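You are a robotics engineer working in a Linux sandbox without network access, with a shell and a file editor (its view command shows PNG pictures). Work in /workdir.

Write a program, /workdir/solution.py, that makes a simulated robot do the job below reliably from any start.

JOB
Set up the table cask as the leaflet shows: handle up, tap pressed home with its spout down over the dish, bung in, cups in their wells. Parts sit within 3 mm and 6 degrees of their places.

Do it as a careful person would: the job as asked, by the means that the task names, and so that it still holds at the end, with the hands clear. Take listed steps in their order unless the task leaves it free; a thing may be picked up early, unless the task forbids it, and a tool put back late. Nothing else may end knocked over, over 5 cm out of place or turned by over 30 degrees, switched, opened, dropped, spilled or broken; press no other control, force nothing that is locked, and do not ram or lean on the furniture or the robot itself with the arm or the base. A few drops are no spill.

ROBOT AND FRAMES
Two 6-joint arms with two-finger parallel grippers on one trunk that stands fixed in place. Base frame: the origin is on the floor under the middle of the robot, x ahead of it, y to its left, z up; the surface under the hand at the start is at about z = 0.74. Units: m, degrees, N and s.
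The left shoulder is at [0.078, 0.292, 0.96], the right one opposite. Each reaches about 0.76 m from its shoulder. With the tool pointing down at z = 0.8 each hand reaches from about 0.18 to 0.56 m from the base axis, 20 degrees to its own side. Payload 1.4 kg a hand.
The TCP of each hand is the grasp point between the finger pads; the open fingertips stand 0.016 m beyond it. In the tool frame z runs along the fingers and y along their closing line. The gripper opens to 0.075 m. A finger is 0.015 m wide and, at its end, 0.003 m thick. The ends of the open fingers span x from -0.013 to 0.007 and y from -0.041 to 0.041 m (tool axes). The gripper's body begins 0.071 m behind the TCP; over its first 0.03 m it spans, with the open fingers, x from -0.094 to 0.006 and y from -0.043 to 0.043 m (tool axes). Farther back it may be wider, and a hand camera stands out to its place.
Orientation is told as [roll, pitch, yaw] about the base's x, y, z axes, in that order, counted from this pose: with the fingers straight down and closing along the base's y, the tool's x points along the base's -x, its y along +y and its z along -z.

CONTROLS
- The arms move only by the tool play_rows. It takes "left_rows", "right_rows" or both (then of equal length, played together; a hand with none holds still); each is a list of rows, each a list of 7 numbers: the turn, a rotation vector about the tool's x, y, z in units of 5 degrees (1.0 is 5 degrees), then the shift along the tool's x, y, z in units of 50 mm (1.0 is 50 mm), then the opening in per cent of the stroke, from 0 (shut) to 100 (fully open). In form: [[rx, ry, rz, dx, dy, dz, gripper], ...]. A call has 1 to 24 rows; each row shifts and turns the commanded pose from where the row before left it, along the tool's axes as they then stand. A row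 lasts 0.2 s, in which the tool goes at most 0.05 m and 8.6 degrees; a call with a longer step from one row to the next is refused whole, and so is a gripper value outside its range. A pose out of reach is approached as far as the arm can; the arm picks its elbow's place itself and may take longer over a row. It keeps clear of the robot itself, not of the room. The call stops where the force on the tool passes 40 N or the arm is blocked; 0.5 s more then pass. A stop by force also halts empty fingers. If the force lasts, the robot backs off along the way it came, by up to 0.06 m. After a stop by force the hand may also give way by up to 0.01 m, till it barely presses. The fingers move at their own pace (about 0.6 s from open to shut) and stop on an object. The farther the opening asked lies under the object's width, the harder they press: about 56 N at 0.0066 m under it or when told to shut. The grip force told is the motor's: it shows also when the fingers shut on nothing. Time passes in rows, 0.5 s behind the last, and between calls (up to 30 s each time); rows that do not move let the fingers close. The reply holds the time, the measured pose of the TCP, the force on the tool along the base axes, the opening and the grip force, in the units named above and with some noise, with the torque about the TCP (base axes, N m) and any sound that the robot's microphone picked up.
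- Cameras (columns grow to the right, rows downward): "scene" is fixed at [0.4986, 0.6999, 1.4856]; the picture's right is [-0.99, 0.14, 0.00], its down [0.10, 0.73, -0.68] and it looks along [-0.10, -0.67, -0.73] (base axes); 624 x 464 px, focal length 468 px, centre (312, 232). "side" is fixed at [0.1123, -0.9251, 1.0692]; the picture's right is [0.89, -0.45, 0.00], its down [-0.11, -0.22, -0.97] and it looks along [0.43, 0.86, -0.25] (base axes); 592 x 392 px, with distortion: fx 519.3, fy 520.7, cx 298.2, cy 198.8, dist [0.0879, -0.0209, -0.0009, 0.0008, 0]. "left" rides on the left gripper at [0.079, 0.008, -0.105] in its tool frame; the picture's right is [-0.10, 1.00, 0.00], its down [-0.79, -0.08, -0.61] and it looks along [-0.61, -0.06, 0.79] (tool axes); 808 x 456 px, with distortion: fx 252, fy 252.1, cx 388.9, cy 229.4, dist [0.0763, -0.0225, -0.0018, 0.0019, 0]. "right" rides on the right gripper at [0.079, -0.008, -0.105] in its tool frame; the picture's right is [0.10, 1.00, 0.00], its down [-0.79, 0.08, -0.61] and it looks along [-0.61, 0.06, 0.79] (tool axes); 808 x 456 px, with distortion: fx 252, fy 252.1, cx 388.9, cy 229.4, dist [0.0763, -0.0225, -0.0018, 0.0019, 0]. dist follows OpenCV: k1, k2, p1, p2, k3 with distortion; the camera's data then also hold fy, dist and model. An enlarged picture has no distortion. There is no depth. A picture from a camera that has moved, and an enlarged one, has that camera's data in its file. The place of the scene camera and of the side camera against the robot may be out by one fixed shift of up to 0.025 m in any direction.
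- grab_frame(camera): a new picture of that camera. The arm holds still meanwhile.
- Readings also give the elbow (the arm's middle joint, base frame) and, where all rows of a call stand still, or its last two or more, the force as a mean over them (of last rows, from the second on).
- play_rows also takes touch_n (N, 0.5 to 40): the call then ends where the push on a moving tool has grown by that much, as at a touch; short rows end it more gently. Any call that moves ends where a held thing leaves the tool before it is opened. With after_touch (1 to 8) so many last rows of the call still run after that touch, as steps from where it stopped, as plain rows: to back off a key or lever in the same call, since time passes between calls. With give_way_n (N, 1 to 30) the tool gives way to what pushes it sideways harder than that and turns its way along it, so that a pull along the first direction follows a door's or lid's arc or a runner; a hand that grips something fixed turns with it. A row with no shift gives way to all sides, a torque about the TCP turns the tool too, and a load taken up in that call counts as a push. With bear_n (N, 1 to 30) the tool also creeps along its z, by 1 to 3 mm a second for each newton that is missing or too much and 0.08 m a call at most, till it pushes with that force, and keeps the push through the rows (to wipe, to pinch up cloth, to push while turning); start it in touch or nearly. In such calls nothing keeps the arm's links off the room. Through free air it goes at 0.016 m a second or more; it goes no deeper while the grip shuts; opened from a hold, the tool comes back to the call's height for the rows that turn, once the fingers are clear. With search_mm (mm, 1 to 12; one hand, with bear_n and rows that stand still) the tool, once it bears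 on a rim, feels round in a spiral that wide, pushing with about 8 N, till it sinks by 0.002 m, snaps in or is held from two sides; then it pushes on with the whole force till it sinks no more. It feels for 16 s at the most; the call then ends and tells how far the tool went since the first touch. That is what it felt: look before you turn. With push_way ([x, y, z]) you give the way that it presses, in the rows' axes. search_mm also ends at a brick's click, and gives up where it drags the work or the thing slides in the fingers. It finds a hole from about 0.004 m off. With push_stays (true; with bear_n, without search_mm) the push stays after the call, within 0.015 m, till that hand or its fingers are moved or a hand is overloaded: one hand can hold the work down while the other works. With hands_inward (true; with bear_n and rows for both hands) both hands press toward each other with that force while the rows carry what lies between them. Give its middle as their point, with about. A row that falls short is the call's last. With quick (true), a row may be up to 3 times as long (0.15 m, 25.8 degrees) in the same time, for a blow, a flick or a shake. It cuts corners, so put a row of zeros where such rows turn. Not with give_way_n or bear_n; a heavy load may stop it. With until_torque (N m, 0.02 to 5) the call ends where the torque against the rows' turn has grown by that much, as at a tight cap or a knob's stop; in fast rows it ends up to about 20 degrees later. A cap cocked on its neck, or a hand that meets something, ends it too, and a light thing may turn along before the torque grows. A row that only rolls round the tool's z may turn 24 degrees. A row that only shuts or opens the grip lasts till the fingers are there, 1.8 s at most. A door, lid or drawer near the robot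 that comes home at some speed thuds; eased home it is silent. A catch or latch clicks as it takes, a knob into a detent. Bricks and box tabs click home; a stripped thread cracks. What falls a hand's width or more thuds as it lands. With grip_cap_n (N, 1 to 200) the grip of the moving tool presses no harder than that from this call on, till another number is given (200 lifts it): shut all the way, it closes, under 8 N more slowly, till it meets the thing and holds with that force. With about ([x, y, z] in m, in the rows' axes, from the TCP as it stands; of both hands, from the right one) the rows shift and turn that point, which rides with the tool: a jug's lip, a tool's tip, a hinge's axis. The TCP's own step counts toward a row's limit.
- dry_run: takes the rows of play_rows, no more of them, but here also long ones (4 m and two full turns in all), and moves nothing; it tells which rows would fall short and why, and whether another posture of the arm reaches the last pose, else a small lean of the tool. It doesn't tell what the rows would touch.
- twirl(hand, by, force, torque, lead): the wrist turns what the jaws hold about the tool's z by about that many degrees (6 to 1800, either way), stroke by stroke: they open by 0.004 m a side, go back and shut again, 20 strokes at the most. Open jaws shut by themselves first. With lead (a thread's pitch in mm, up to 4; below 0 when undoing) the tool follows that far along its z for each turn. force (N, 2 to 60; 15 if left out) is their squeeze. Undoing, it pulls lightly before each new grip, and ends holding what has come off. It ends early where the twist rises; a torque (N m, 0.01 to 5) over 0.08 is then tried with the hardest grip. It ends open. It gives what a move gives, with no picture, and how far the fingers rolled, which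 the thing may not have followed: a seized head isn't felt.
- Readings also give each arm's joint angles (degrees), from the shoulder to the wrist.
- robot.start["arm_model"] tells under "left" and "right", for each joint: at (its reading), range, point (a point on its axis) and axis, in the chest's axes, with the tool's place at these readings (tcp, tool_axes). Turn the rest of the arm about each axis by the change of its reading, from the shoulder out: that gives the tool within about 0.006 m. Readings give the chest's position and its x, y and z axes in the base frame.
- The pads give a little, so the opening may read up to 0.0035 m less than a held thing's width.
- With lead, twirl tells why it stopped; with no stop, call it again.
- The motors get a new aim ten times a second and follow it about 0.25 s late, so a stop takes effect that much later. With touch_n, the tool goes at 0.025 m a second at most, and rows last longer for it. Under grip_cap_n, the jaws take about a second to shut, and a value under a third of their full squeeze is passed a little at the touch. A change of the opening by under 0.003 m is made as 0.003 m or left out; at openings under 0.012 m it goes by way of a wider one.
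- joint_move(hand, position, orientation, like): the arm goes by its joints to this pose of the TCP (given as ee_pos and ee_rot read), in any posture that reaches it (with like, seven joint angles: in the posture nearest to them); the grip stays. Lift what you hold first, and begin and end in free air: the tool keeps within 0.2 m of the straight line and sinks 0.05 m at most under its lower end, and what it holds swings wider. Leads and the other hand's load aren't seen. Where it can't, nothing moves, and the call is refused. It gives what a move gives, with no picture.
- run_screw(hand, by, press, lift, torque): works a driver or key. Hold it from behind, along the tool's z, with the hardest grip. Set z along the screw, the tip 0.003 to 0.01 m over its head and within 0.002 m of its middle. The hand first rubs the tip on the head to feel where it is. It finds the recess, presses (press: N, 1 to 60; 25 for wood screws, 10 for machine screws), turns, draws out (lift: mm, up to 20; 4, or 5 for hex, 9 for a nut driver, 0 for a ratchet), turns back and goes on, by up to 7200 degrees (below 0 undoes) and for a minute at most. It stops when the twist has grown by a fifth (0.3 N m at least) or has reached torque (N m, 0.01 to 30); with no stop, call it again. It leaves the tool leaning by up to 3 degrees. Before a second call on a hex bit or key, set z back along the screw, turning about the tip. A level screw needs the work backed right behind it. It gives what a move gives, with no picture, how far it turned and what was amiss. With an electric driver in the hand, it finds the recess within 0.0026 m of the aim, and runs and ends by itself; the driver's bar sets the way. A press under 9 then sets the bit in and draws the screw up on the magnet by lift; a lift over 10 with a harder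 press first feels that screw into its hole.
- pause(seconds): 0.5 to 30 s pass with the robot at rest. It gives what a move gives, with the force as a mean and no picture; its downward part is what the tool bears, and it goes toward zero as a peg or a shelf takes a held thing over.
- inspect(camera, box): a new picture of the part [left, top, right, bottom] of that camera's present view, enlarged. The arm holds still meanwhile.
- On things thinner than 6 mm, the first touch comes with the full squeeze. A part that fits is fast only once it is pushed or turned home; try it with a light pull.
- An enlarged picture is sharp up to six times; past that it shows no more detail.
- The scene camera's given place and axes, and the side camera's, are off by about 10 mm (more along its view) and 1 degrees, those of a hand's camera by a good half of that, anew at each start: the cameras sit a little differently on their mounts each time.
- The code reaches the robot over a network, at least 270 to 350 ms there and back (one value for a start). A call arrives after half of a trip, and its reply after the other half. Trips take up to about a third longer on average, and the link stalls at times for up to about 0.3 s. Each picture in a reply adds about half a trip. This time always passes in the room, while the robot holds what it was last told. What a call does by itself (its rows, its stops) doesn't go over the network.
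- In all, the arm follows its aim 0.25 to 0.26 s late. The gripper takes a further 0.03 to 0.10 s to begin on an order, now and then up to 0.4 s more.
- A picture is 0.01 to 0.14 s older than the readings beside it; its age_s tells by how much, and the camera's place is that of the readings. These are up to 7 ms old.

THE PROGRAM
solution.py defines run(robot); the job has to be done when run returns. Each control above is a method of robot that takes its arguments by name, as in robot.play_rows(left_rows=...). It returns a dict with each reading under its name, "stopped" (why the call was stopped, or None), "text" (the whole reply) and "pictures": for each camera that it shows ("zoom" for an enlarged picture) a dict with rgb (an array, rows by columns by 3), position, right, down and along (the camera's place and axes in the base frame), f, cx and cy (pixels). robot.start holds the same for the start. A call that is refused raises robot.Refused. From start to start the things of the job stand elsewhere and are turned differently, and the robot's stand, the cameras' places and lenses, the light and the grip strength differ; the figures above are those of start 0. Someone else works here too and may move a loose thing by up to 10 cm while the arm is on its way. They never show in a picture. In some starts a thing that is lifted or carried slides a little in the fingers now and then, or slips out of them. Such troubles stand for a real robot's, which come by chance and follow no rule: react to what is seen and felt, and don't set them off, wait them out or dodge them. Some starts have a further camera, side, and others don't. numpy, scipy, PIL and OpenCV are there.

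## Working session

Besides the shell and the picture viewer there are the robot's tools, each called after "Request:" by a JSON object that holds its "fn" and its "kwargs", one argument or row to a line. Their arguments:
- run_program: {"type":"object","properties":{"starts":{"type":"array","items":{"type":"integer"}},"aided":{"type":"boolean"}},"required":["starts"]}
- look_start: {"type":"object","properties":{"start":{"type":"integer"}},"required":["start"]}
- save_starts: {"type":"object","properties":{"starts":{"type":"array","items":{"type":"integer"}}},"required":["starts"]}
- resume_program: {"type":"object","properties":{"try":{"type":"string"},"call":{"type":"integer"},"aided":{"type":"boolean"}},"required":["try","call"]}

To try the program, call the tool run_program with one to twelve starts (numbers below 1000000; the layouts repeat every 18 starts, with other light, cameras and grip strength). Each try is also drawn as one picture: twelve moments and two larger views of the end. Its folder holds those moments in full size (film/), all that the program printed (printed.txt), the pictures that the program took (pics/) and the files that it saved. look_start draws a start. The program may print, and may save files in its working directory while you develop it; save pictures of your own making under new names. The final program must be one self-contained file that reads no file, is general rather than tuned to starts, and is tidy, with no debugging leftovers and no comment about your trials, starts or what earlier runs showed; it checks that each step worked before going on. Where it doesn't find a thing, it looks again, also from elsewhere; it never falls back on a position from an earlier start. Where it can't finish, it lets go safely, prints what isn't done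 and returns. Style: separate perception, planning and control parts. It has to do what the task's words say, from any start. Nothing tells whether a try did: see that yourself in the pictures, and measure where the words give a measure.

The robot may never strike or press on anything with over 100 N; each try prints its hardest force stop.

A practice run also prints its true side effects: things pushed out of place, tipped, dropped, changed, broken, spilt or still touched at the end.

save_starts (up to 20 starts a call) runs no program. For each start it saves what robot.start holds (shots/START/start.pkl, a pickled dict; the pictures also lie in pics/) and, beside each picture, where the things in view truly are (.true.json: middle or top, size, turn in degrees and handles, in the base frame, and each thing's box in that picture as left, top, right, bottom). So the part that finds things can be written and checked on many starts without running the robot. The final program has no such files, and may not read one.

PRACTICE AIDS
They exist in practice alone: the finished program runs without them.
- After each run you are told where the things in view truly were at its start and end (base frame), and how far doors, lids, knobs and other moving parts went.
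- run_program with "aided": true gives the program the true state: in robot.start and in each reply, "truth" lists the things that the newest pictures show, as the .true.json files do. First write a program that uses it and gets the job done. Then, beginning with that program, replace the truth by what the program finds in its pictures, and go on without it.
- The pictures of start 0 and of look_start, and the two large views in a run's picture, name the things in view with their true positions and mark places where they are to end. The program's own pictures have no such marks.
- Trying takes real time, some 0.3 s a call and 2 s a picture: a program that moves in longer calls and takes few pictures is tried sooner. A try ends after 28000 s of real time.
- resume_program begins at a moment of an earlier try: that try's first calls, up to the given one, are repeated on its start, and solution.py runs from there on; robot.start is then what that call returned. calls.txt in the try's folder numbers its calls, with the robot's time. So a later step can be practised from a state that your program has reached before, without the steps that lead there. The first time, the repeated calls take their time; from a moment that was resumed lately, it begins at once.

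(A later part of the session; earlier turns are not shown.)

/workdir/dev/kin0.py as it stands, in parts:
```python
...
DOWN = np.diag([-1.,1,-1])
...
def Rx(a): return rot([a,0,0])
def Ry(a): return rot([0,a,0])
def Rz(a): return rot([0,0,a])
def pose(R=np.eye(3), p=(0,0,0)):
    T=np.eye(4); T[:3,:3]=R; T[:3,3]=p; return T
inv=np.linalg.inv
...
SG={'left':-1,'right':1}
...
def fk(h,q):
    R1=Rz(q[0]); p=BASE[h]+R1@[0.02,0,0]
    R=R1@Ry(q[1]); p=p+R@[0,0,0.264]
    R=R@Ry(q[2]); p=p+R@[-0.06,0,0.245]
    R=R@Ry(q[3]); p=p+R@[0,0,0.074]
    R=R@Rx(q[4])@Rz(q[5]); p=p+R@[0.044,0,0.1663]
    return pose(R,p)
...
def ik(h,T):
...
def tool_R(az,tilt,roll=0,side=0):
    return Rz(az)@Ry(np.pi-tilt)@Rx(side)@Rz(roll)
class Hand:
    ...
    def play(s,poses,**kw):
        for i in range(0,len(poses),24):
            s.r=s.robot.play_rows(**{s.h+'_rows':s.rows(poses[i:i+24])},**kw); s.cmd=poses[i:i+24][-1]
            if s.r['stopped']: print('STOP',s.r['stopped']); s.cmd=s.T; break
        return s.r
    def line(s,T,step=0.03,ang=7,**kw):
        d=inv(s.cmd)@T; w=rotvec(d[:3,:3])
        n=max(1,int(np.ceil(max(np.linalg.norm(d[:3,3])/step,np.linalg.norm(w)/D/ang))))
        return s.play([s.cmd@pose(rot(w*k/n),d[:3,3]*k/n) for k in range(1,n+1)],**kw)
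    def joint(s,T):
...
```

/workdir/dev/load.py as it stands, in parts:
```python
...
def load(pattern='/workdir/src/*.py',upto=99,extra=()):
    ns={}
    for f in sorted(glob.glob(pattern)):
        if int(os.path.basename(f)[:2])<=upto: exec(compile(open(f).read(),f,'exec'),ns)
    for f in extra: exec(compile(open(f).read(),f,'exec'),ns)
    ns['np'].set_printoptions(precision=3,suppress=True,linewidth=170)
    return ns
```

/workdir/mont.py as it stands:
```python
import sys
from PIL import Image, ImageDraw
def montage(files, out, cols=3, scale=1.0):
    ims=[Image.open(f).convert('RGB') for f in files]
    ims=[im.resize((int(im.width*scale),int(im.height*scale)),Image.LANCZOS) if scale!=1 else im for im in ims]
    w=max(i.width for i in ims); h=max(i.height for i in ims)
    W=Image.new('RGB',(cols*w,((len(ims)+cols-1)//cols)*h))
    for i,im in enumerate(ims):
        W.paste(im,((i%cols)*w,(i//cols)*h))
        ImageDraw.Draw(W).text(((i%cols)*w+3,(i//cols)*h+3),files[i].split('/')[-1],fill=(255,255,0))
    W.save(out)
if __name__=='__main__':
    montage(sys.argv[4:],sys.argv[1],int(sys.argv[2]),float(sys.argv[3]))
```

```bash
cd /workdir && cat dev/shapes_p.py dev/par.json dev/kin0.py dev/load.py
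```

```text
# parametric shapes for calibration (mm)
P0 = dict(
 plinth=dict(wx=98,wy1=51,wy0=-39.5,wr=19,dy=-72,dr=25.2,sl=71,sw=13,s1=77.5,s0=-6.5),
 saddle=dict(a=49,az=0.0,b=50,bz=14,c=44,cz=34,d=54,top=74,e=44,f=15,fz=46,t=6),
 rack=dict(l=60,w=55,h=17),
 block=dict(l=60,w=30,h=20,x0=-25,x1=25,r0=6,r1=6.3),
 cask=dict(r0=42,H=141,h1=1.5,h2=14,h3=47,h4=55,r2=45.5,r3=51.3,r4=52,rm=52,ri=36.5,hd=138,by=-24,br=12,bt=152,hr=5.7,gy=82,gr=8,g0=82,g1=122,wr=3,w0=72,w1=132,nz=30,nr=12,ny=62,nh=6.3),
 bung=dict(pr=6,pc=1,pl=10,R=11,H=29,c=2),
 dish=dict(R=24,H=22,ri=21.5,c=1),
 cup=dict(r0=18,h1=12,r1=18,R=21.3,H=46,ri=19.3,h2=30,r2=20),
 tap=dict(sr=5.5,sc=1,sl=11,R=9,L=40,c=1.5,z=29,pr=4,pl=25,tr=3.5,k0=14,k1=22,kw=12,kt=2.5),
)
def make(name,p):
    g=type('o',(),p)
    if name=='plinth':
        m=box((-130,-110,0),(130,110,24))
        for x in (-g.wx,g.wx):
            for y in (g.wy0,g.wy1): m=m+mark(circle(x,y,g.wr),24)
        return m+mark(circle(0,g.dy,g.dr),24)+mark(rectangle(0,g.s0,g.sl,g.sw),24)+mark(rectangle(0,g.s1,g.sl,g.sw),24)
    if name=='saddle':   # origin at the shoulder plane
        h=[(35,-10),(35,0),(g.a,0),(g.b,g.bz),(g.c,g.cz),(g.d,g.top),(g.e,g.top),(g.f,g.fz)]
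        return plate(h+[(-x,z) for x,z in h[::-1]],-g.t,g.t,hub=(0,5))
    if name=='rack': return box((-g.l,-g.w,0),(g.l,g.w,g.h))
    if name=='block': return box((-g.l,-g.w,0),(g.l,g.w,g.h))+mark(circle(g.x0,0,g.r0),g.h)+mark(circle(g.x1,0,g.r1),g.h)
    if name=='cask':
        lo=[(g.r0,g.h1),(g.r2,g.h2),((g.r2+g.r3)/2+0.6,(g.h2+g.h3)/2),(g.r3,g.h3),(g.r4,g.h4)]
        pr=[(0,0),(g.r0-0.8,0)]+lo+[(g.rm,g.H/2)]+[(r,g.H-z) for r,z in lo[::-1]]+[(g.r0-0.8,g.H),(g.ri,g.H),(g.ri,g.hd),(0,g.hd)]
        m=lathe(pr,20,(2,3,5,6,8,9,11,12,14),round_=False).moved(spin(Z,PHASE*DEG))
        m=m+lathe([(0,g.hd),(g.br,g.hd),(g.br,g.bt),(0,g.bt)],24,(2,)).moved(shift(0,g.by*MM,0))+mark(circle(0,g.by,g.hr,20),g.bt)
        m=m+rod((0,g.gy,g.g0),(0,g.gy,g.g1),g.gr)
        for z in (g.w0,g.w1): m=m+rod((0,40,z),(0,g.gy-5,z),g.wr,12,())
        b=lathe([(0,40),(g.nr,40),(g.nr,g.ny),(0,g.ny)],24,(2,))+mark(circle(0,0,g.nh,20),g.ny)
        return m+b.moved(shift(0,0,g.nz*MM)@spin(X,-90*DEG))
    if name=='bung': return lathe([(0,0),(g.pr-g.pc,0),(g.pr,g.pc),(g.pr,g.pl),(g.R,g.pl),(g.R,g.H-g.c),(g.R-g.c,g.H),(0,g.H)],32,(1,3,4,5,6))
    if name=='dish': return lathe([(0,0),(g.R-g.c,0),(g.R,g.c),(g.R,g.H),(g.ri,g.H),(g.ri,3),(0,3)],40,(3,4))
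    if name=='cup': return lathe([(0,0),(g.r0,0),(g.r1,g.h1),(g.r2,g.h2),(g.R,g.H),(g.ri,g.H),(15,4),(0,4)],40,(1,4,5))
    if name=='tap':   # origin at the shoulder, z to the front, y to the key
        m=lathe([(0,-g.sl),(g.sr-g.sc,-g.sl),(g.sr,g.sc-g.sl),(g.sr,0),(g.R,0),(g.R,g.L-g.c),(g.R-g.c,g.L),(0,g.L)],24,(1,3,4,6))
        return m+rod((0,0,g.z),(0,-g.pl,g.z),g.pr,16)+rod((0,0,g.z),(0,g.k0+1,g.z),g.tr,16)+key(g)
PHASE=0
def key(g):
    c=1.2
    h=[(g.kw-c,g.z-g.kt),(g.kw,g.z-g.kt+c),(g.kw,g.z+g.kt-c),(g.kw-c,g.z+g.kt)]
    m=plate(h+[(-x,z) for x,z in h[::-1]],g.k0,g.k1); m.crease[:]=False
    return m
P0['cask'].update(hr=5.8,wr=3,w0=62,w1=122,g0=70,g1=114,h1=1.0,r0=44.2,H=140,h3=50,h4=58,by=-20,nz=32,ny=63,ri=38)
P0['cup'].update(R=21.6,ri=19.3,H=46,h2=32,r2=19.9,h1=16,r1=18,r0=18)

{"plinth": {"wx": 97.93536301239136, "wy1": 49.95719713362384, "wy0": -40.05467206284364, "wr": 18.839398891523857, "dy": -73.05321512277622, "dr": 24.878793303131793, "sl": 70.31606794095494, "sw": 12.40655024401338, "s1": 77.04923588058604, "s0": -7.033651651834821}, "saddle": {"a": 49.84273192803885, "az": 0.0, "b": 50.06014408782642, "bz": 11.56309069456035, "c": 43.92083592155684, "cz": 29.686680042910773, "d": 53.85481837942219, "top": 73.54157641616887, "e": 43.94172799293152, "f": 14.032823434898518, "fz": 43.67575629964487, "t": 5.724597373666155}, "rack": {"l": 60.01397035549686, "w": 55.01524172465468, "h": 16.91742006108035}, "block": {"l": 60.04275459997331, "w": 30.039506280863687, "h": 19.91749719604091, "x0": -29.98701400687616, "x1": 30.024465146409007, "r0": 5.832751044120455, "r1": 6.679141263478654}, "cask": {"r0": 44.735019197479865, "H": 139.9382714903822, "h1": 1.7504660416446816, "h2": 14.017463183407443, "h3": 49.919268571468635, "h4": 58.00530464213563,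 "r2": 46.875054214576224, "r3": 51.72219535738979, "r4": 52.40112807935744, "rm": 51.84022000973233, "ri": 37.92864830080967, "hd": 138.0572924669128, "by": -19.94064630166135, "br": 11.963632419186808, "bt": 152.05080700442355, "hr": 5.759834567798955, "gy": 81.97728456324327, "gr": 7.765758527310132, "g0": 69.99076629123088, "g1": 113.88928439467648, "wr": 2.7507463192745467, "w0": 62.02967817706308, "w1": 121.9757906986386, "nz": 31.887852527745476, "nr": 11.932515877152607, "ny": 63.03560501041065, "nh": 6.39921940804103}, "bung": {"pr": 6.2543297317160045, "pc": 1.4028605005047443, "pl": 10.971806847015618, "R": 10.980563630545236, "H": 29.025826952371645, "c": 2.025026274787148}, "dish": {"R": 23.966724785949015, "H": 22.04067141899581, "ri": 20.822788333340753, "c": -0.19769970080142293}, "cup": {"r0": 17.106503075345696, "h1": 17.103028479217784, "r1": 18.14630581520055, "R": 22.000466740571383, "H": 46.04747045715438, "ri": 18.923092881938537, "h2": 33.1106584451989, "r2": 20.21799643319234}, "tap": {"sr": 5.464454332361672, "sc": 1.5347992675400284, "sl": 10.963127312477368, "R": 8.915809704786408, "L": 40.01683149741407, "c": 1.9583483904133494, "z": 27.94265985717288, "pr": 3.9637604721820434, "pl": 24.09705743314085, "tr": 3.4588221367979832, "k0": 14.35206531337313, "k1": 22.65750913456617, "kw": 11.780248257589989, "kt": 2.134392605448268}}import numpy as np, cv2
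from scipy.spatial.transform import Rotation as Ro
D = np.pi/180
DOWN = np.diag([-1.,1,-1])
def rot(v): return Ro.from_rotvec(v).as_matrix()
def rotvec(R): return Ro.from_matrix(R).as_rotvec()
def Rx(a): return rot([a,0,0])
def Ry(a): return rot([0,a,0])
def Rz(a): return rot([0,0,a])
def pose(R=np.eye(3), p=(0,0,0)):
    T=np.eye(4); T[:3,:3]=R; T[:3,3]=p; return T
inv=np.linalg.inv
def unit(v): v=np.asarray(v,float); return v/np.linalg.norm(v)
BASE={'left':np.array([0.06,0.3,0.96]),'right':np.array([0.06,-0.3,0.96])}
SG={'left':-1,'right':1}
def canon(h,a):
    s=SG[h]; return np.array([s*a[0],a[1],a[3],a[4],s*(a[5]-90),s*a[6]])*D
def fk(h,q):
    R1=Rz(q[0]); p=BASE[h]+R1@[0.02,0,0]
    R=R1@Ry(q[1]); p=p+R@[0,0,0.264]
    R=R@Ry(q[2]); p=p+R@[-0.06,0,0.245]
    R=R@Ry(q[3]); p=p+R@[0,0,0.074]
    R=R@Rx(q[4])@Rz(q[5]); p=p+R@[0.044,0,0.1663]
    return pose(R,p)
L2=0.264; L3=np.hypot(0.06,0.245); A3=np.arctan2(0.06,0.245)
def ik(h,T):
    R=T[:3,:3]; W=T[:3,3]-R@[0.044,0,0.1663]-BASE[h]
    az=np.arctan2(W[1],W[0]); M=Rz(-az)@R
    t=M[:,2]; wy=-np.arcsin(t[1]); p=np.arctan2(t[0],t[2])%(2*np.pi)
    roll=np.arctan2(M[1,0],M[1,1])
    r=np.hypot(W[0],W[1])-0.02-0.074*np.sin(p); z=W[2]-0.074*np.cos(p)
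    c=(r*r+z*z-L2*L2-L3*L3)/(2*L2*L3)
    if abs(c)>1: return None
    e=np.arccos(c); sh=np.arctan2(r,z)-np.arctan2(L3*np.sin(e),L2+L3*np.cos(e))
    el=e+A3
    q=np.array([az,sh,el,p-sh-el,wy,roll])
    if abs(q[3])>87*D or abs(wy)>87*D or abs(roll)>117*D or el>174*D or sh>117*D or sh<-87*D: return None
    return q
def read_pose(r,h):
    return pose(Ro.from_euler('xyz',r[h+'_ee_rot'],degrees=True).as_matrix()@DOWN, r[h+'_ee_pos'])
def tool_R(az,tilt,roll=0,side=0):
    return Rz(az)@Ry(np.pi-tilt)@Rx(side)@Rz(roll)
class Hand:
    def __init__(s,robot,h):
        s.robot=robot; s.h=h; s.r=robot.start; s.cmd=read_pose(s.r,h); s.grip=100
    @property
    def T(s): return read_pose(s.r,s.h)
    @property
    def q(s): return canon(s.h,s.r[s.h+'_joint angles'])
    def rows(s,poses):
        out=[]; T=s.cmd
        for P in poses:
            d=inv(T)@P; out.append([*map(float,rotvec(d[:3,:3])/D/5),*map(float,d[:3,3]/0.05),s.grip]); T=P
        return out
    def play(s,poses,**kw):
        for i in range(0,len(poses),24):
            s.r=s.robot.play_rows(**{s.h+'_rows':s.rows(poses[i:i+24])},**kw); s.cmd=poses[i:i+24][-1]
            if s.r['stopped']: print('STOP',s.r['stopped']); s.cmd=s.T; break
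        return s.r
    def line(s,T,step=0.03,ang=7,**kw):
        d=inv(s.cmd)@T; w=rotvec(d[:3,:3])
        n=max(1,int(np.ceil(max(np.linalg.norm(d[:3,3])/step,np.linalg.norm(w)/D/ang))))
        return s.play([s.cmd@pose(rot(w*k/n),d[:3,3]*k/n) for k in range(1,n+1)],**kw)
    def joint(s,T):
        q0=ik(s.h,s.cmd); q1=ik(s.h,T) if T.shape==(4,4) else T
        if q0 is None: q0=s.q
        n=1
        while True:
            P=[s.cmd]+[fk(s.h,q0+(q1-q0)*k/n) for k in range(1,n+1)]
            ds=[inv(a)@b for a,b in zip(P,P[1:])]
            if max(np.linalg.norm(d[:3,3]) for d in ds)<0.04 and max(np.linalg.norm(rotvec(d[:3,:3])) for d in ds)<8*D: break
            n+=1
        return s.play(P[1:])
    def err(s):
        return (s.T[:3,3]-s.cmd[:3,3])*1000, rotvec(s.T[:3,:3]@s.cmd[:3,:3].T)/D
np.set_printoptions(precision=3,suppress=True,linewidth=160)
import glob,sys,pickle,json,os
def load(pattern='/workdir/src/*.py',upto=99,extra=()):
    ns={}
    for f in sorted(glob.glob(pattern)):
        if int(os.path.basename(f)[:2])<=upto: exec(compile(open(f).read(),f,'exec'),ns)
    for f in extra: exec(compile(open(f).read(),f,'exec'),ns)
    ns['np'].set_printoptions(precision=3,suppress=True,linewidth=170)
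    return ns
```

View /workdir/start0/pics/000_scene.png

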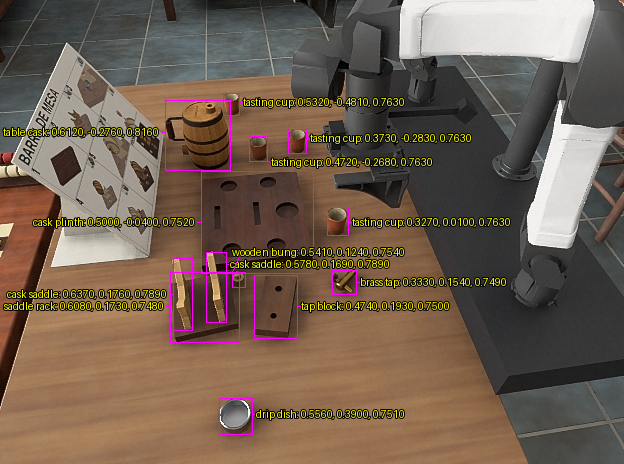

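```bash
cd /workdir && cat dev/calib.py dev/e3.py; ls runs/006_start12/pics | head -80; ls shots/0 shots/0/pics; cat shots/0/pics/000_scene.true.json | head -c 3000
```

```text
import sys; sys.path.insert(0,'/workdir/dev')
from load import *
globals().update(load(upto=30))
exec(open('/workdir/dev/shapes_p.py').read())
import copy
NAMES={'cask plinth':'plinth','cask saddle':'saddle','table cask':'cask','wooden bung':'bung','drip dish':'dish','tasting cup':'cup','brass tap':'tap','tap block':'block','saddle rack':'rack'}
PAR=copy.deepcopy(P0)
if os.path.exists('/workdir/dev/par.json'):
    for k,v in json.load(open('/workdir/dev/par.json')).items(): PAR[k].update({a:b for a,b in v.items() if a in PAR[k]})
rng=np.random.default_rng(0)
def guesses(t):
    n=NAMES[t['name']]; c=np.array(t['centre']); T=shift(c[0],c[1],TABLE_Z)@spin(Z,t['yaw']*DEG)
    if n=='saddle': return [shift(0,0,0.017)@T]
    if n=='cask': return [T@shift(0,-0.019,0)]
    if n=='bung' and t['tilt']>90: return [T@shift(0,0,0.029)@spin(X,np.pi)]
    if n=='tap': return [shift(c)@spin(Z,a*DEG)@spin(X,90*DEG)@spin(Z,r*DEG)@shift(0,0,-0.0145) for a in range(0,360,15) for r in (78,-78)]
    return [T]
def adj(T):
    R=T[:3,:3]; p=T[:3,3]; A=np.zeros((6,6)); A[:3,:3]=R; A[3:,3:]=R; A[:3,3:]=np.cross(p,R.T).T; return A
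def draw(pic,items,scale=1):
    im=np.ascontiguousarray(cv2.resize(pic.rgb,None,fx=scale,fy=scale,interpolation=cv2.INTER_CUBIC))
    for mesh,T,scr in items:
        o=Outline(mesh,T,pic,scr,400)
        if len(o)==0: continue
        off,st=edge_peaks(pic,o,3); good=(st*np.exp(-0.5*off**2)).max(1)>0.15
        for u,g in zip(o.pixels,good): cv2.circle(im,tuple(np.round(((u+0.5)*scale-0.5)*16).astype(int)),12,(0,255,0) if g else (255,0,255),-1,cv2.LINE_AA,4)
    return im
def sheet(ims,out,cols=3):
    from PIL import Image
    h=max(i.shape[0] for i in ims); w=max(i.shape[1] for i in ims)
    W=np.zeros((h*((len(ims)+cols-1)//cols),w*cols,3),'u1')
    for k,i in enumerate(ims): W[k//cols*h:k//cols*h+i.shape[0],k%cols*w:k%cols*w+i.shape[1]]=i
    Image.fromarray(W).save(out)
def init():
    M={n:make(n,PAR[n]) for n in PAR}; S=[]
    for f in sorted(glob.glob('/workdir/runs/00[45]_start*/zooms.pkl')):
        st,out=pickle.load(open(f,'rb'))
        things=[dict(n=NAMES[t['name']],G=guesses(t),t=t) for t in st['truth']]
        cams={}; pics=[]
        for cam,name,z in out:
            if name not in NAMES: continue
            pic=Picture(z); n=NAMES[name]; k=[i for i,t in enumerate(things) if t['n']==n][0]
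            if n=='plinth':
                G=inverse(pic.told)@things[k]['G'][0]; A=adj(inverse(G)); cov=A@np.diag([.012**2]*3+[(1*DEG)**2]*3)@A.T
                fit=fit_mesh(M[n],pic,G,cov,None,rng); fit=fit_mesh(M[n],pic,fit.T,cov*0.05,None,rng)
                cams[cam]=things[k]['G'][0]@inverse(fit.T); print(f,cam,round(fit.match,2),pose_twist(inverse(pic.told)@cams[cam])/np.r_[[MM]*3,[DEG]*3])
            pics.append((cam,pic,k))
        for k,t in enumerate(things):
            t['T']=t['G'][0]
            if t['n']=='tap':
                cam,pic,_=[p for p in pics if p[2]==k][0]
                fits=[fit_mesh(M['tap'],pic,inverse(cams[cam])@G,np.diag([.003**2]*3+[.1**2]*3),None,rng) for G in t['G']]
                b=max((x for x in fits if x),key=lambda x:x.merit); t['T']=cams[cam]@b.T; print('tap',b.match,t['t']['yaw'],t['T'][:3,2],t['T'][:3,1])
        S.append(dict(things=things,cams=cams,pics=pics,f=f))
    return S
if __name__=='__main__':
    S=init(); pickle.dump([dict(s,pics=[(c,dict(rgb=p.rgb,f=p.f,cx=p.centre[0]+.5,cy=p.centre[1]+.5,right=p.told[:3,0],down=p.told[:3,1],along=p.told[:3,2],position=p.told[:3,3]),k) for c,p,k in s['pics']]) for s in S],open('/tmp/S.pkl','wb'))
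    M={n:make(n,PAR[n]) for n in PAR}; s=S[4]
    ims=[]
    for cam,pic,k in s['pics']:
        if cam!='scene': continue
        C=inverse(s['cams'][cam]); items=[]
        for j,t in enumerate(s['things']):
            scr=Screen(np.concatenate([apply(C@u['T'],M[u['n']].triangles) for u in s['things'] if u is not t]))
            items.append((M[t['n']],C@t['T'],scr))
        ims.append(draw(pic,items))
    sheet(ims,'/tmp/a.png')
import pickle
def proj(p,X):
    d=np.asarray(X)-p['position']; x=d@p['right']; y=d@p['down']; z=d@p['along']
    return np.array([p['cx']+p['f']*x/z,p['cy']+p['f']*y/z]),z
def zoom(robot,cam,p,X,size):
    u,z=proj(p,X); H,W=p['rgb'].shape[:2]
    h=min(H,max(H/6,p['f']*size/z)); w=h*W/H
    l=np.clip(u[0]-w/2,0,W-w); t=np.clip(u[1]-h/2,0,H-h)
    return robot.inspect(camera=cam,box=[int(l),int(t),int(l+w),int(t+h)])['pictures']['zoom']
def run(robot):
    L=Hand(robot,'left'); out=[]; sc=robot.start['pictures']['scene']
    def rec(tag,z): out.append((tag,{k:v for k,v in L.r.items() if k not in('pictures','text')},z))
    rec('plinth',zoom(robot,'scene',sc,[0.517,0.091,0.752],0.25))
    for g in (100,60,25,0):
        L.grip=g; L.line(L.cmd); L.r=robot.pause(seconds=1)
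        rec('own',robot.inspect(camera='left',box=[0,0,808,456])['pictures']['zoom'])
        rec('ownz',robot.inspect(camera='left',box=[235,160,545,335])['pictures']['zoom'])
    for yaw,g in ((-23,100),(-23,0),(67,100),(67,0),(-113,40),(20,100)):
        L.grip=g; L.joint(pose(Rz(yaw*D)@DOWN,[0.45,0.5,0.9])); L.r=robot.pause(seconds=1.5)
        rec('all',zoom(robot,'scene',sc,L.T[:3,3]+[0,0,0.12],0.34))
        rec('fing',zoom(robot,'scene',sc,L.T[:3,3]+[0,0,0.04],0.14))
    pickle.dump((robot.start,out),open('zooms.pkl','wb'))
000_left.json
000_left.png
000_right.json
000_right.png
000_scene.json
000_scene.png
000_side.json
000_side.png
001_zoom.json
001_zoom.png
004_zoom.json
004_zoom.png
005_zoom.json
005_zoom.png
009_zoom.json
009_zoom.png
010_zoom.json
010_zoom.png
014_zoom.json
014_zoom.png
015_zoom.json
015_zoom.png
018_zoom.json
018_zoom.png
019_zoom.json
019_zoom.png
023_zoom.json
023_zoom.png
024_zoom.json
024_zoom.png
028_zoom.json
028_zoom.png
029_zoom.json
029_zoom.png
033_zoom.json
033_zoom.png
034_zoom.json
034_zoom.png
038_zoom.json
038_zoom.png
039_zoom.json
039_zoom.png
shots/0:
pics
start.pkl

shots/0/pics:
000_left.json
000_left.png
000_left.true.json
000_right.json
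000_right.png
000_right.true.json
000_scene.json
000_scene.png
000_scene.true.json
000_side.json
000_side.png
000_side.true.json
{"time_s": 0.0, "things": [{"name": "cask plinth", "centre": [0.5, -0.04, 0.752], "size": [0.26, 0.22, 0.024], "yaw": -90.0, "tilt": 0, "foot_top_z": [0.74, 0.764], "box": [201, 171, 313, 273]}, {"name": "cask saddle", "centre": [0.578, 0.169, 0.789], "size": [0.108, 0.012, 0.084], "yaw": -83.0, "tilt": 0, "foot_top_z": [0.747, 0.831], "box": [206, 252, 226, 322]}, {"name": "cask saddle", "centre": [0.637, 0.176, 0.789], "size": [0.108, 0.012, 0.084], "yaw": -83.0, "tilt": 0, "foot_top_z": [0.747, 0.831], "box": [173, 258, 192, 330]}, {"name": "table cask", "centre": [0.612, -0.276, 0.816], "size": [0.104, 0.142, 0.152], "yaw": -94.0, "tilt": 0, "foot_top_z": [0.74, 0.892], "box": [165, 100, 230, 170]}, {"name": "wooden bung", "centre": [0.541, 0.124, 0.754], "size": [0.022, 0.022, 0.029], "yaw": -147.0, "tilt": 180, "foot_top_z": [0.74, 0.769], "box": [232, 272, 245, 287]}, {"name": "drip dish", "centre": [0.556, 0.39, 0.751], "size": [0.048, 0.048, 0.022], "yaw": -104.0, "tilt": 0, "foot_top_z": [0.74, 0.762], "box": [219, 398, 252, 434]}, {"name": "tasting cup", "centre": [0.327, 0.01, 0.763], "size": [0.044, 0.042, 0.046], "yaw": -10.0, "tilt": 0, "foot_top_z": [0.74, 0.786], "box": [327, 207, 348, 235]}, {"name": "tasting cup", "centre": [0.373, -0.283, 0.763], "size": [0.044, 0.042, 0.046], "yaw": -23.0, "tilt": 0, "foot_top_z": [0.74, 0.786], "box": [288, 129, 306, 153]}, {"name": "tasting cup", "centre": [0.472, -0.268, 0.763], "size": [0.044, 0.042, 0.046], "yaw": 157.0, "tilt": 0, "foot_top_z": [0.74, 0.786], "box": [249, 136, 267, 161]}, {"name": "tasting cup", "centre": [0.532, -0.481, 0.763], "size": [0.044, 0.042, 0.046], "yaw": 13.0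, "tilt": 0, "foot_top_z": [0.74, 0.786], "box": [223, 93, 239, 115]}, {"name": "brass tap", "centre": [0.333, 0.154, 0.749], "size": [0.024, 0.047, 0.051], "yaw": 134.0, "tilt": 90, "foot_top_z": [0.732, 0.765], "box": [332, 270, 356, 294]}, {"name": "tap block", "centre": [0.474, 0.193, 0.75], "size": [0.12, 0.06, 0.02], "yaw": -105.0, "tilt": 0, "foot_top_z": [0.74, 0.76], "box": [254, 275, 297, 338]}, {"name": "saddle rack", "centre": [0.608, 0.173, 0.748], "size": [0.12, 0.11, 0.017], "yaw": -83.0, "tilt": 0, "foot_top_z": [0.74, 0.757], "box": [170, 272, 239, 342]}]}
```

```bash
cd /workdir && P=runs/006_start12/pics && python mont.py /tmp/m.png 2 1 $P/004_zoom.png $P/005_zoom.png $P/014_zoom.png $P/015_zoom.png $P/018_zoom.png $P/019_zoom.png && python mont.py /tmp/m2.png 3 1 $P/023_zoom.png $P/024_zoom.png $P/029_zoom.png $P/033_zoom.png $P/034_zoom.png $P/039_zoom.png; cat $P/005_zoom.json; cat $P/024_zoom.json
```

```text
{"position": [0.1393, 0.5166, 1.1231], "right": [0.0908, 0.9958, 0.0098], "down": [0.7917, -0.0781, 0.6059], "along": [0.6041, -0.0473, -0.7955], "f": 661.9, "cx": 402.5, "cy": 180.8, "age_s": 0.037}{"position": [0.8628, 1.2796, 1.1495], "right": [-0.9149, 0.4037, 0.0], "down": [0.1005, 0.2278, -0.9685], "along": [-0.391, -0.8861, -0.249], "f": 2987.5, "cx": 87.0, "cy": 304.6, "age_s": 0.037}
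```

View /tmp/m.png

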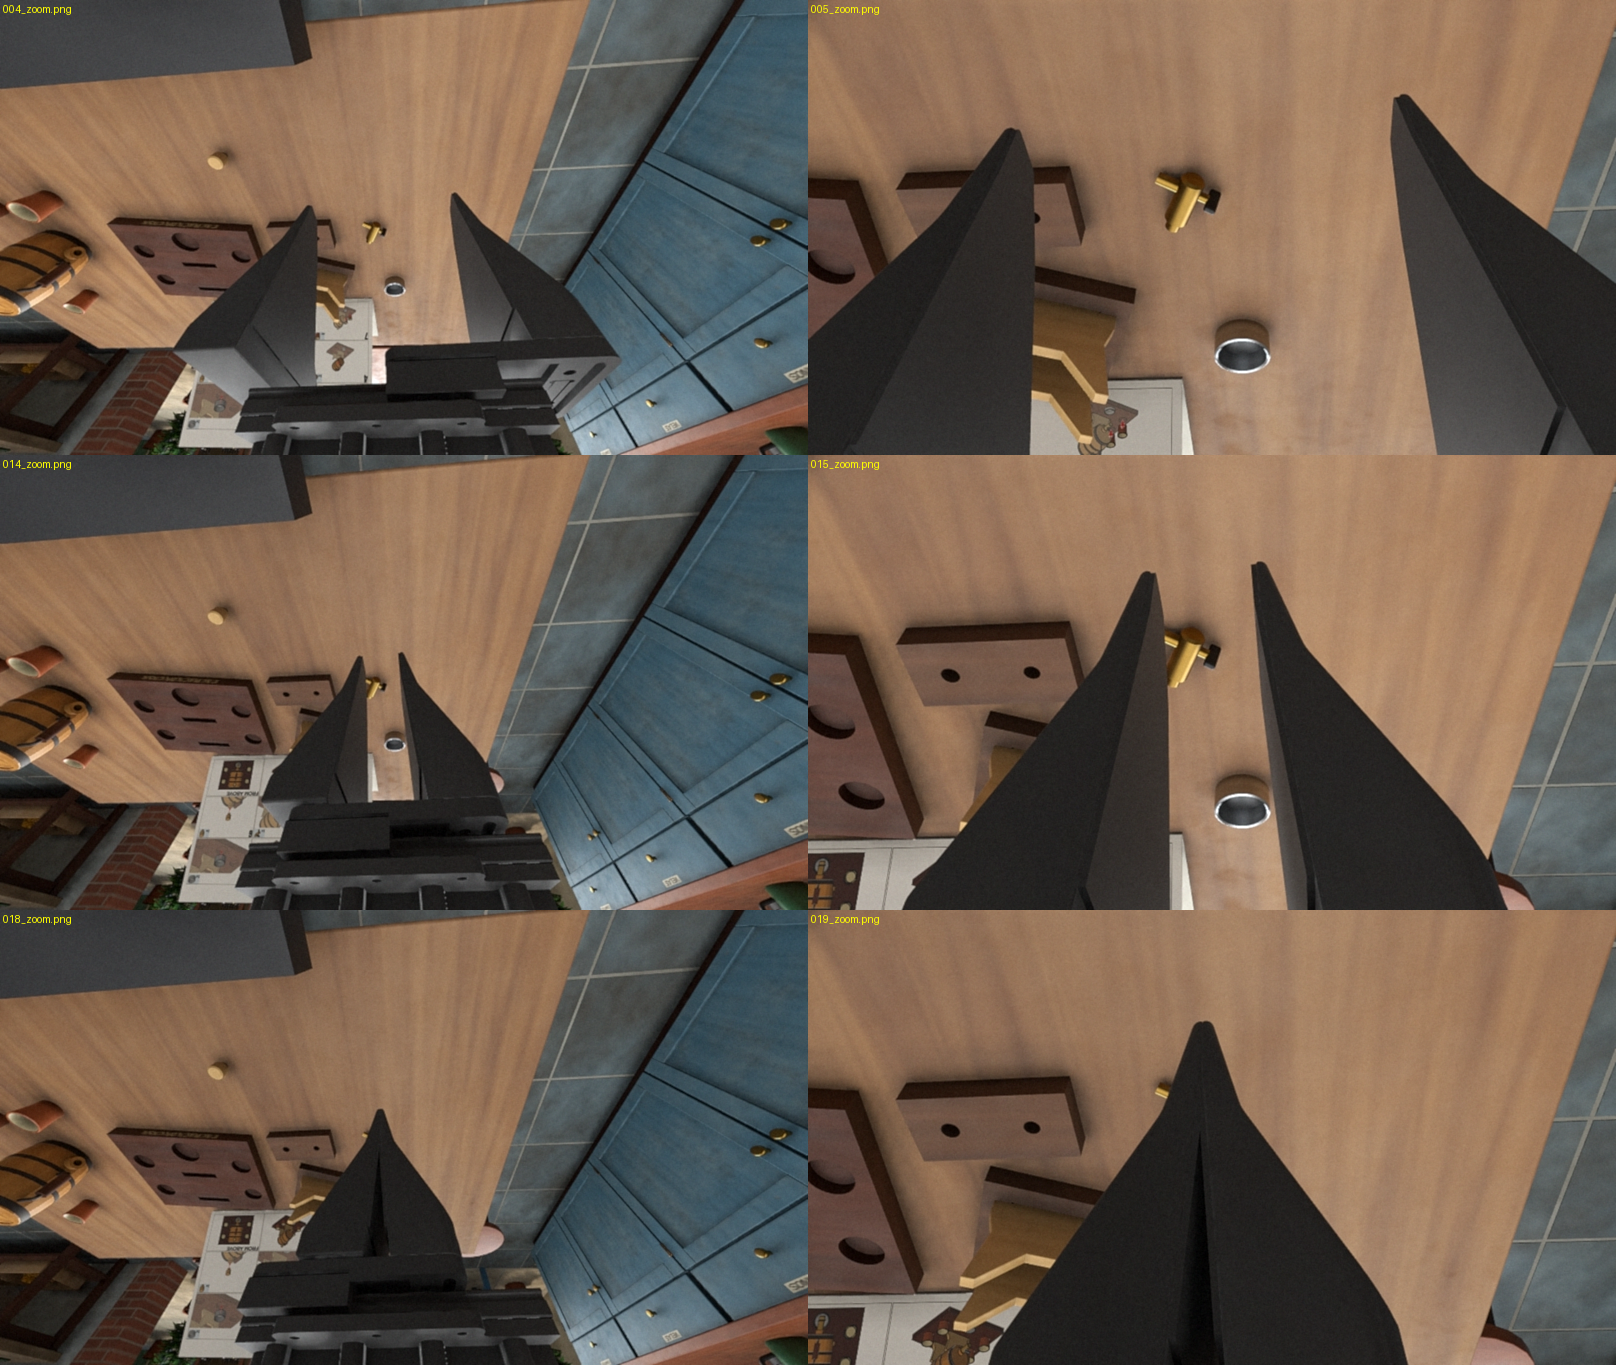

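View /tmp/m2.png

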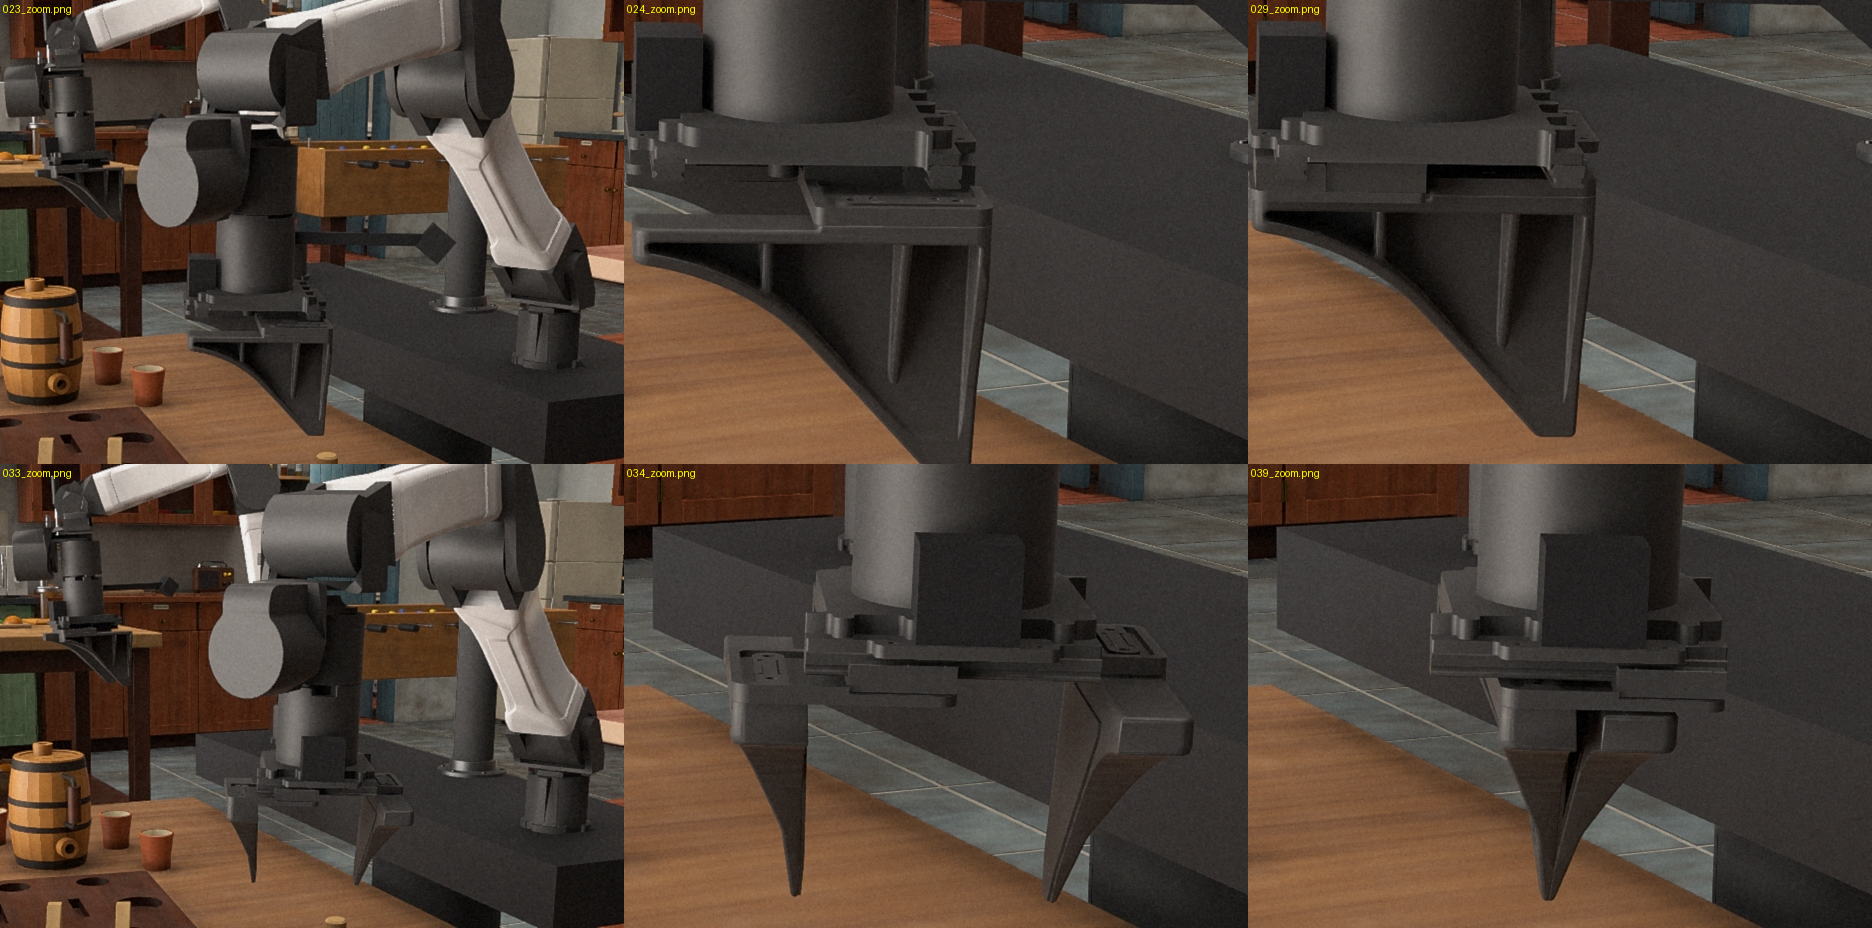

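```bash
cd /workdir && cat > /tmp/t1.py <<'E'
import pickle,json,glob,numpy as np
exec(open('/workdir/dev/kin0.py').read())
for s in (0,1,7,14):
    st=pickle.load(open(f'shots/{s}/start.pkl','rb'))
    print(s,st['chest position'],st['arm_model']['left'].keys() if isinstance(st['arm_model']['left'],dict) else '')
print(st['arm_model']['left']); print([k for k in st])
# needed out-of-plane tilt for the saddles
def need(c,yaw,hands=('left','right')):
    best=(99,)
    for h in hands:
        for th in range(0,60,2):
            ok=[]
            for sg in (1,-1):
                for ph in range(-40,41,10):
                    for fl in (0,np.pi):
                        R=Rz(yaw*D)@Ry(ph*D)@Rx(sg*th*D)@DOWN@Rz(fl)
                        if all(ik(h,pose(R,np.array([c[0],c[1],z]))) is not None for z in (0.81,0.85)): ok.append(ph)
            if ok:
                if th<best[0]: best=(th,h[0],min(ok,key=abs))
                break
    return best
for s in range(18):
    T={}
    for f in glob.glob(f'shots/{s}/pics/*.true.json'):
        for t in json.load(open(f))['things']: T[(t['name'],tuple(t['centre']))]=t
    P=[t for t in T.values() if t['name']=='cask plinth'][0]
    sl=[np.array(P['centre'])+Rz(P['yaw']*D)@[0,y,0] for y in (0.077,-0.007)]
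    print(s,P['centre'][:2],P['yaw'],'rack',[need(t['centre'],t['yaw']) for t in T.values() if t['name']=='cask saddle'],'slots L',[need(c,P['yaw'],['left']) for c in sl],'R',[need(c,P['yaw'],['right']) for c in sl])
E
OMP_NUM_THREADS=1 python /tmp/t1.py
```

```text
0 [0.0002, -0.0001, 0.96] dict_keys(['at', 'range', 'point', 'axis', 'slides', 'tcp', 'tool_axes'])
1 [-0.0002, 0.0, 0.96] dict_keys(['at', 'range', 'point', 'axis', 'slides', 'tcp', 'tool_axes'])
7 [-0.0001, 0.0001, 0.9599] dict_keys(['at', 'range', 'point', 'axis', 'slides', 'tcp', 'tool_axes'])
14 [0.0, -0.0001, 0.9601] dict_keys(['at', 'range', 'point', 'axis', 'slides', 'tcp', 'tool_axes'])
{'at': [-33.26, 5.85, 0.0, 103.26, 71.33, 90.54, -32.87], 'range': [[-148.0, 173.0], [-88.0, 118.0], [0.0, 0.0], [2.0, 175.0], [-88.0, 88.0], [2.0, 178.0], [-118.0, 118.0]], 'point': [[0.06, 0.3, -0.0409], [0.0767, 0.3109, 0.0], [0.0767, 0.3109, 0.0], [0.0992, 0.3257, 0.2626], [0.3092, 0.4634, 0.2391], [0.3418, 0.4848, 0.1648], [0.3083, 0.4633, 0.1298]], 'axis': [[0.0, 0.0, -1.0], [-0.5484, 0.8362, 0.0], [0.0, 0.0, 0.0], [-0.5484, 0.8362, 0.0], [-0.5484, 0.8362, 0.0], [0.8362, 0.5484, -0.0078], [0.0117, -0.0036, 0.9999]], 'slides': [False, False, False, False, False, False, False], 'tcp': [0.2628, 0.4634, -0.0007], 'tool_axes': [[-0.9999, -0.0069, 0.0117], [-0.0068, 1.0, 0.0037], [-0.0117, 0.0036, -0.9999]]}
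['stopped', 'text', 't', 'left_ee_pos', 'left_ee_rot', 'left_contact_force', 'left_wrist_torque', 'left_grip_width', 'left_gripper_force', 'left_joint angles', 'left_elbow', 'right_ee_pos', 'right_ee_rot', 'right_contact_force', 'right_wrist_torque', 'right_grip_width', 'right_gripper_force', 'right_joint angles', 'right_elbow', 'chest position', 'chest axes', 'pictures', 'arm_model']
0 [0.5, -0.04] -90.0 rack [(0, 'l', -10), (6, 'l', -40)] slots L [(0, 'l', -40), (0, 'l', -30)] R [(0, 'r', 30), (0, 'r', 0)]
1 [0.506, 0.059] -88.0 rack [(0, 'l', 0), (10, 'l', 0)] slots L [(0, 'l', -30), (0, 'l', 0)] R [(14, 'r', 40), (0, 'r', 30)]
2 [0.475, -0.004] -89.0 rack [(8, 'l', -10), (20, 'l', -40)] slots L [(0, 'l', -20), (0, 'l', -10)] R [(0, 'r', 20), (0, 'r', 10)]
3 [0.556, -0.056] -87.0 rack [(0, 'l', 0), (0, 'l', -10)] slots L [(26, 'l', -40), (2, 'l', -40)] R [(12, 'r', 40), (0, 'r', 10)]
4 [0.475, 0.111] -88.0 rack [(0, 'l', 0), (8, 'l', 0)] slots L [(0, 'l', 0), (0, 'l', 0)] R [(14, 'r', 40), (0, 'r', 40)]
5 [0.524, -0.149] -95.0 rack [(0, 'l', -20), (0, 'l', -30)] slots L [(40, 'l', -40), (14, 'l', -40)] R [(0, 'r', 30), (0, 'r', 0)]
6 [0.57, 0.164] -93.0 rack [(4, 'l', 0), (16, 'l', 30)] slots L [(16, 'l', -20), (0, 'l', 0)] R [(99,), (30, 'r', 40)]
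7 [0.477, 0.088] -177.0 rack [(0, 'l', 0), (14, 'l', 0)] slots L [(0, 'l', 10), (0, 'l', 0)] R [(0, 'r', 20), (0, 'r', 30)]
8 [0.479, -0.049] -88.0 rack [(0, 'l', 0), (0, 'l', -40)] slots L [(4, 'l', -40), (0, 'l', -20)] R [(0, 'r', 20), (0, 'r', 0)]
9 [0.5, 0.06] -90.0 rack [(0, 'l', 0), (8, 'l', 0)] slots L [(0, 'l', -30), (0, 'l', 0)] R [(12, 'r', 40), (0, 'r', 30)]
10 [0.528, 0.112] -175.0 rack [(0, 'l', 0), (4, 'l', 0)] slots L [(0, 'l', 20), (0, 'l', 10)] R [(0, 'r', 30), (4, 'r', 40)]
11 [0.451, 0.183] -180.0 rack [(0, 'l', 0), (6, 'l', 0)] slots L [(0, 'l', 0), (0, 'l', 0)] R [(0, 'r', 30), (10, 'r', 40)]
12 [0.517, 0.091] -97.0 rack [(0, 'l', 0), (0, 'l', 10)] slots L [(6, 'l', -30), (0, 'l', 0)] R [(18, 'r', 40), (0, 'r', 40)]
13 [0.503, 0.014] -94.0 rack [(0, 'l', 0), (6, 'l', -10)] slots L [(2, 'l', -40), (0, 'l', 0)] R [(2, 'r', 40), (0, 'r', 20)]
14 [0.541, 0.08] -1.0 rack [(0, 'l', 0), (2, 'l', 0)] slots L [(0, 'l', -10), (0, 'l', -20)] R [(20, 'r', -40), (0, 'r', -40)]
15 [0.424, -0.024] 179.0 rack [(0, 'l', 0), (0, 'l', -20)] slots L [(0, 'l', 20), (0, 'l', 0)] R [(0, 'r', 0), (0, 'r', 0)]
16 [0.451, 0.114] -94.0 rack [(0, 'l', 0), (10, 'l', 30)] slots L [(0, 'l', 0), (0, 'l', 0)] R [(4, 'r', 40), (0, 'r', 30)]
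17 [0.477, 0.048] -7.0 rack [(0, 'l', 0), (6, 'l', 0)] slots L [(0, 'l', 0), (0, 'l', -10)] R [(2, 'r', -40), (0, 'r', -20)]
```

```bash
cd /workdir && cat > dev/e4.py <<'E'
import pickle
def proj(p,X):
    d=np.asarray(X)-p['position']; x=d@p['right']; y=d@p['down']; z=d@p['along']
    return np.stack([p['cx']+p['f']*x/z,p['cy']+p['f']*y/z],-1),z
def run(robot):
    rng=np.random.default_rng(int(robot.start['left_ee_pos'][0]*1e4))
    H={h:Hand(robot,h) for h in ('left','right')}; out=[]
    P=[t for t in robot.start['truth'] if t['name']=='cask plinth'][0]
    corners=np.array([np.array(P['centre'])+Rz(P['yaw']*D)@[a*.13,b*.11,0] for a in(-1,1) for b in(-1,1)])
    def camT(p): return pose(np.c_[p['right'],p['down'],p['along']],p['position'])
    mount={h:inv(H[h].T)@camT(robot.start['pictures'][h]) for h in H}
    def rec(h,tag,z): out.append((h,tag,H[h].cmd,{k:v for k,v in H[h].r.items() if k not in('pictures','text','truth')},z))
    def park(h): return fk(h,np.array([-SG[h]*50,10,95,75,0,0])*D)
    for h in H:
        H[h].joint(park(h))
    pts=np.array([[0,0,.016,1],[.1,0,-.105,1],[-.094,.06,-.06,1],[-.094,-.06,-.06,1]]).T
    def safe(h,q):
        W=fk(h,q)@pts
        return W[2].min()>0.92 and W[0].max()<0.62 and W[0].min()>0.2 and (W[1]*SG[h]).max()<0.1
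    for h in H:
        A=H[h]; p0=robot.start['pictures'][h]
        for g in (100,50,15):
            A.grip=g; A.line(A.cmd); A.r=robot.pause(seconds=1)
            rec(h,'own',robot.inspect(camera=h,box=[150,130,650,412])['pictures']['zoom'])
        A.grip=100; n=0
        while n<22:
            T=pose(tool_R(rng.uniform(-1.2,1.2),rng.uniform(-0.1,1.4),rng.uniform(-2,2),rng.normal()*0.4),[rng.uniform(.25,.58),rng.uniform(-.35,.35),rng.uniform(.94,1.08)])
            q=ik(h,T)
            if q is None or abs(q[3])>83*D or q[2]<30*D: continue
            C=T@mount[h]; p=dict(p0,position=C[:3,3],right=C[:3,0],down=C[:3,1],along=C[:3,2])
            u,z=proj(p,corners)
            if z.min()<0.1 or u.min()<15 or u[:,0].max()>790 or u[:,1].max()>330 or u[:,1].mean()>240: continue
            q0=ik(h,A.cmd)
            if q0 is None: q0=A.q
            if n and not all(safe(h,q0+(q-q0)*s) for s in np.linspace(0,1,12)): continue
            if not safe(h,q): continue
            A.joint(T); A.r=robot.pause(seconds=2.5); n+=1
            lo=u.min(0)-30; hi=u.max(0)+30; w=min(808,max(hi[0]-lo[0],(hi[1]-lo[1])*808/456)); hh=w*456/808
            l=np.clip((lo[0]+hi[0]-w)/2,0,808-w); t=np.clip((lo[1]+hi[1]-hh)/2,0,456-hh)
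            rec(h,'plinth',robot.inspect(camera=h,box=[int(l),int(t),int(l+w),int(t+hh)])['pictures']['zoom'])
            if n%4==0:
                for sg in (1,-1):
                    dq=rng.choice([-1,1],6)*2.2*D
                    A.play([fk(h,q+dq*k/3) for k in (1,2,3)]); robot.pause(seconds=1); A.joint(T); A.r=robot.pause(seconds=2.5)
                    rec(h,'plinth',robot.inspect(camera=h,box=[int(l),int(t),int(l+w),int(t+hh)])['pictures']['zoom'])
        A.joint(park(h))
    pickle.dump((robot.start,out),open('kin.pkl','wb'))
E
cat dev/kin0.py dev/e4.py > solution.py
```

```text
(no output)
```

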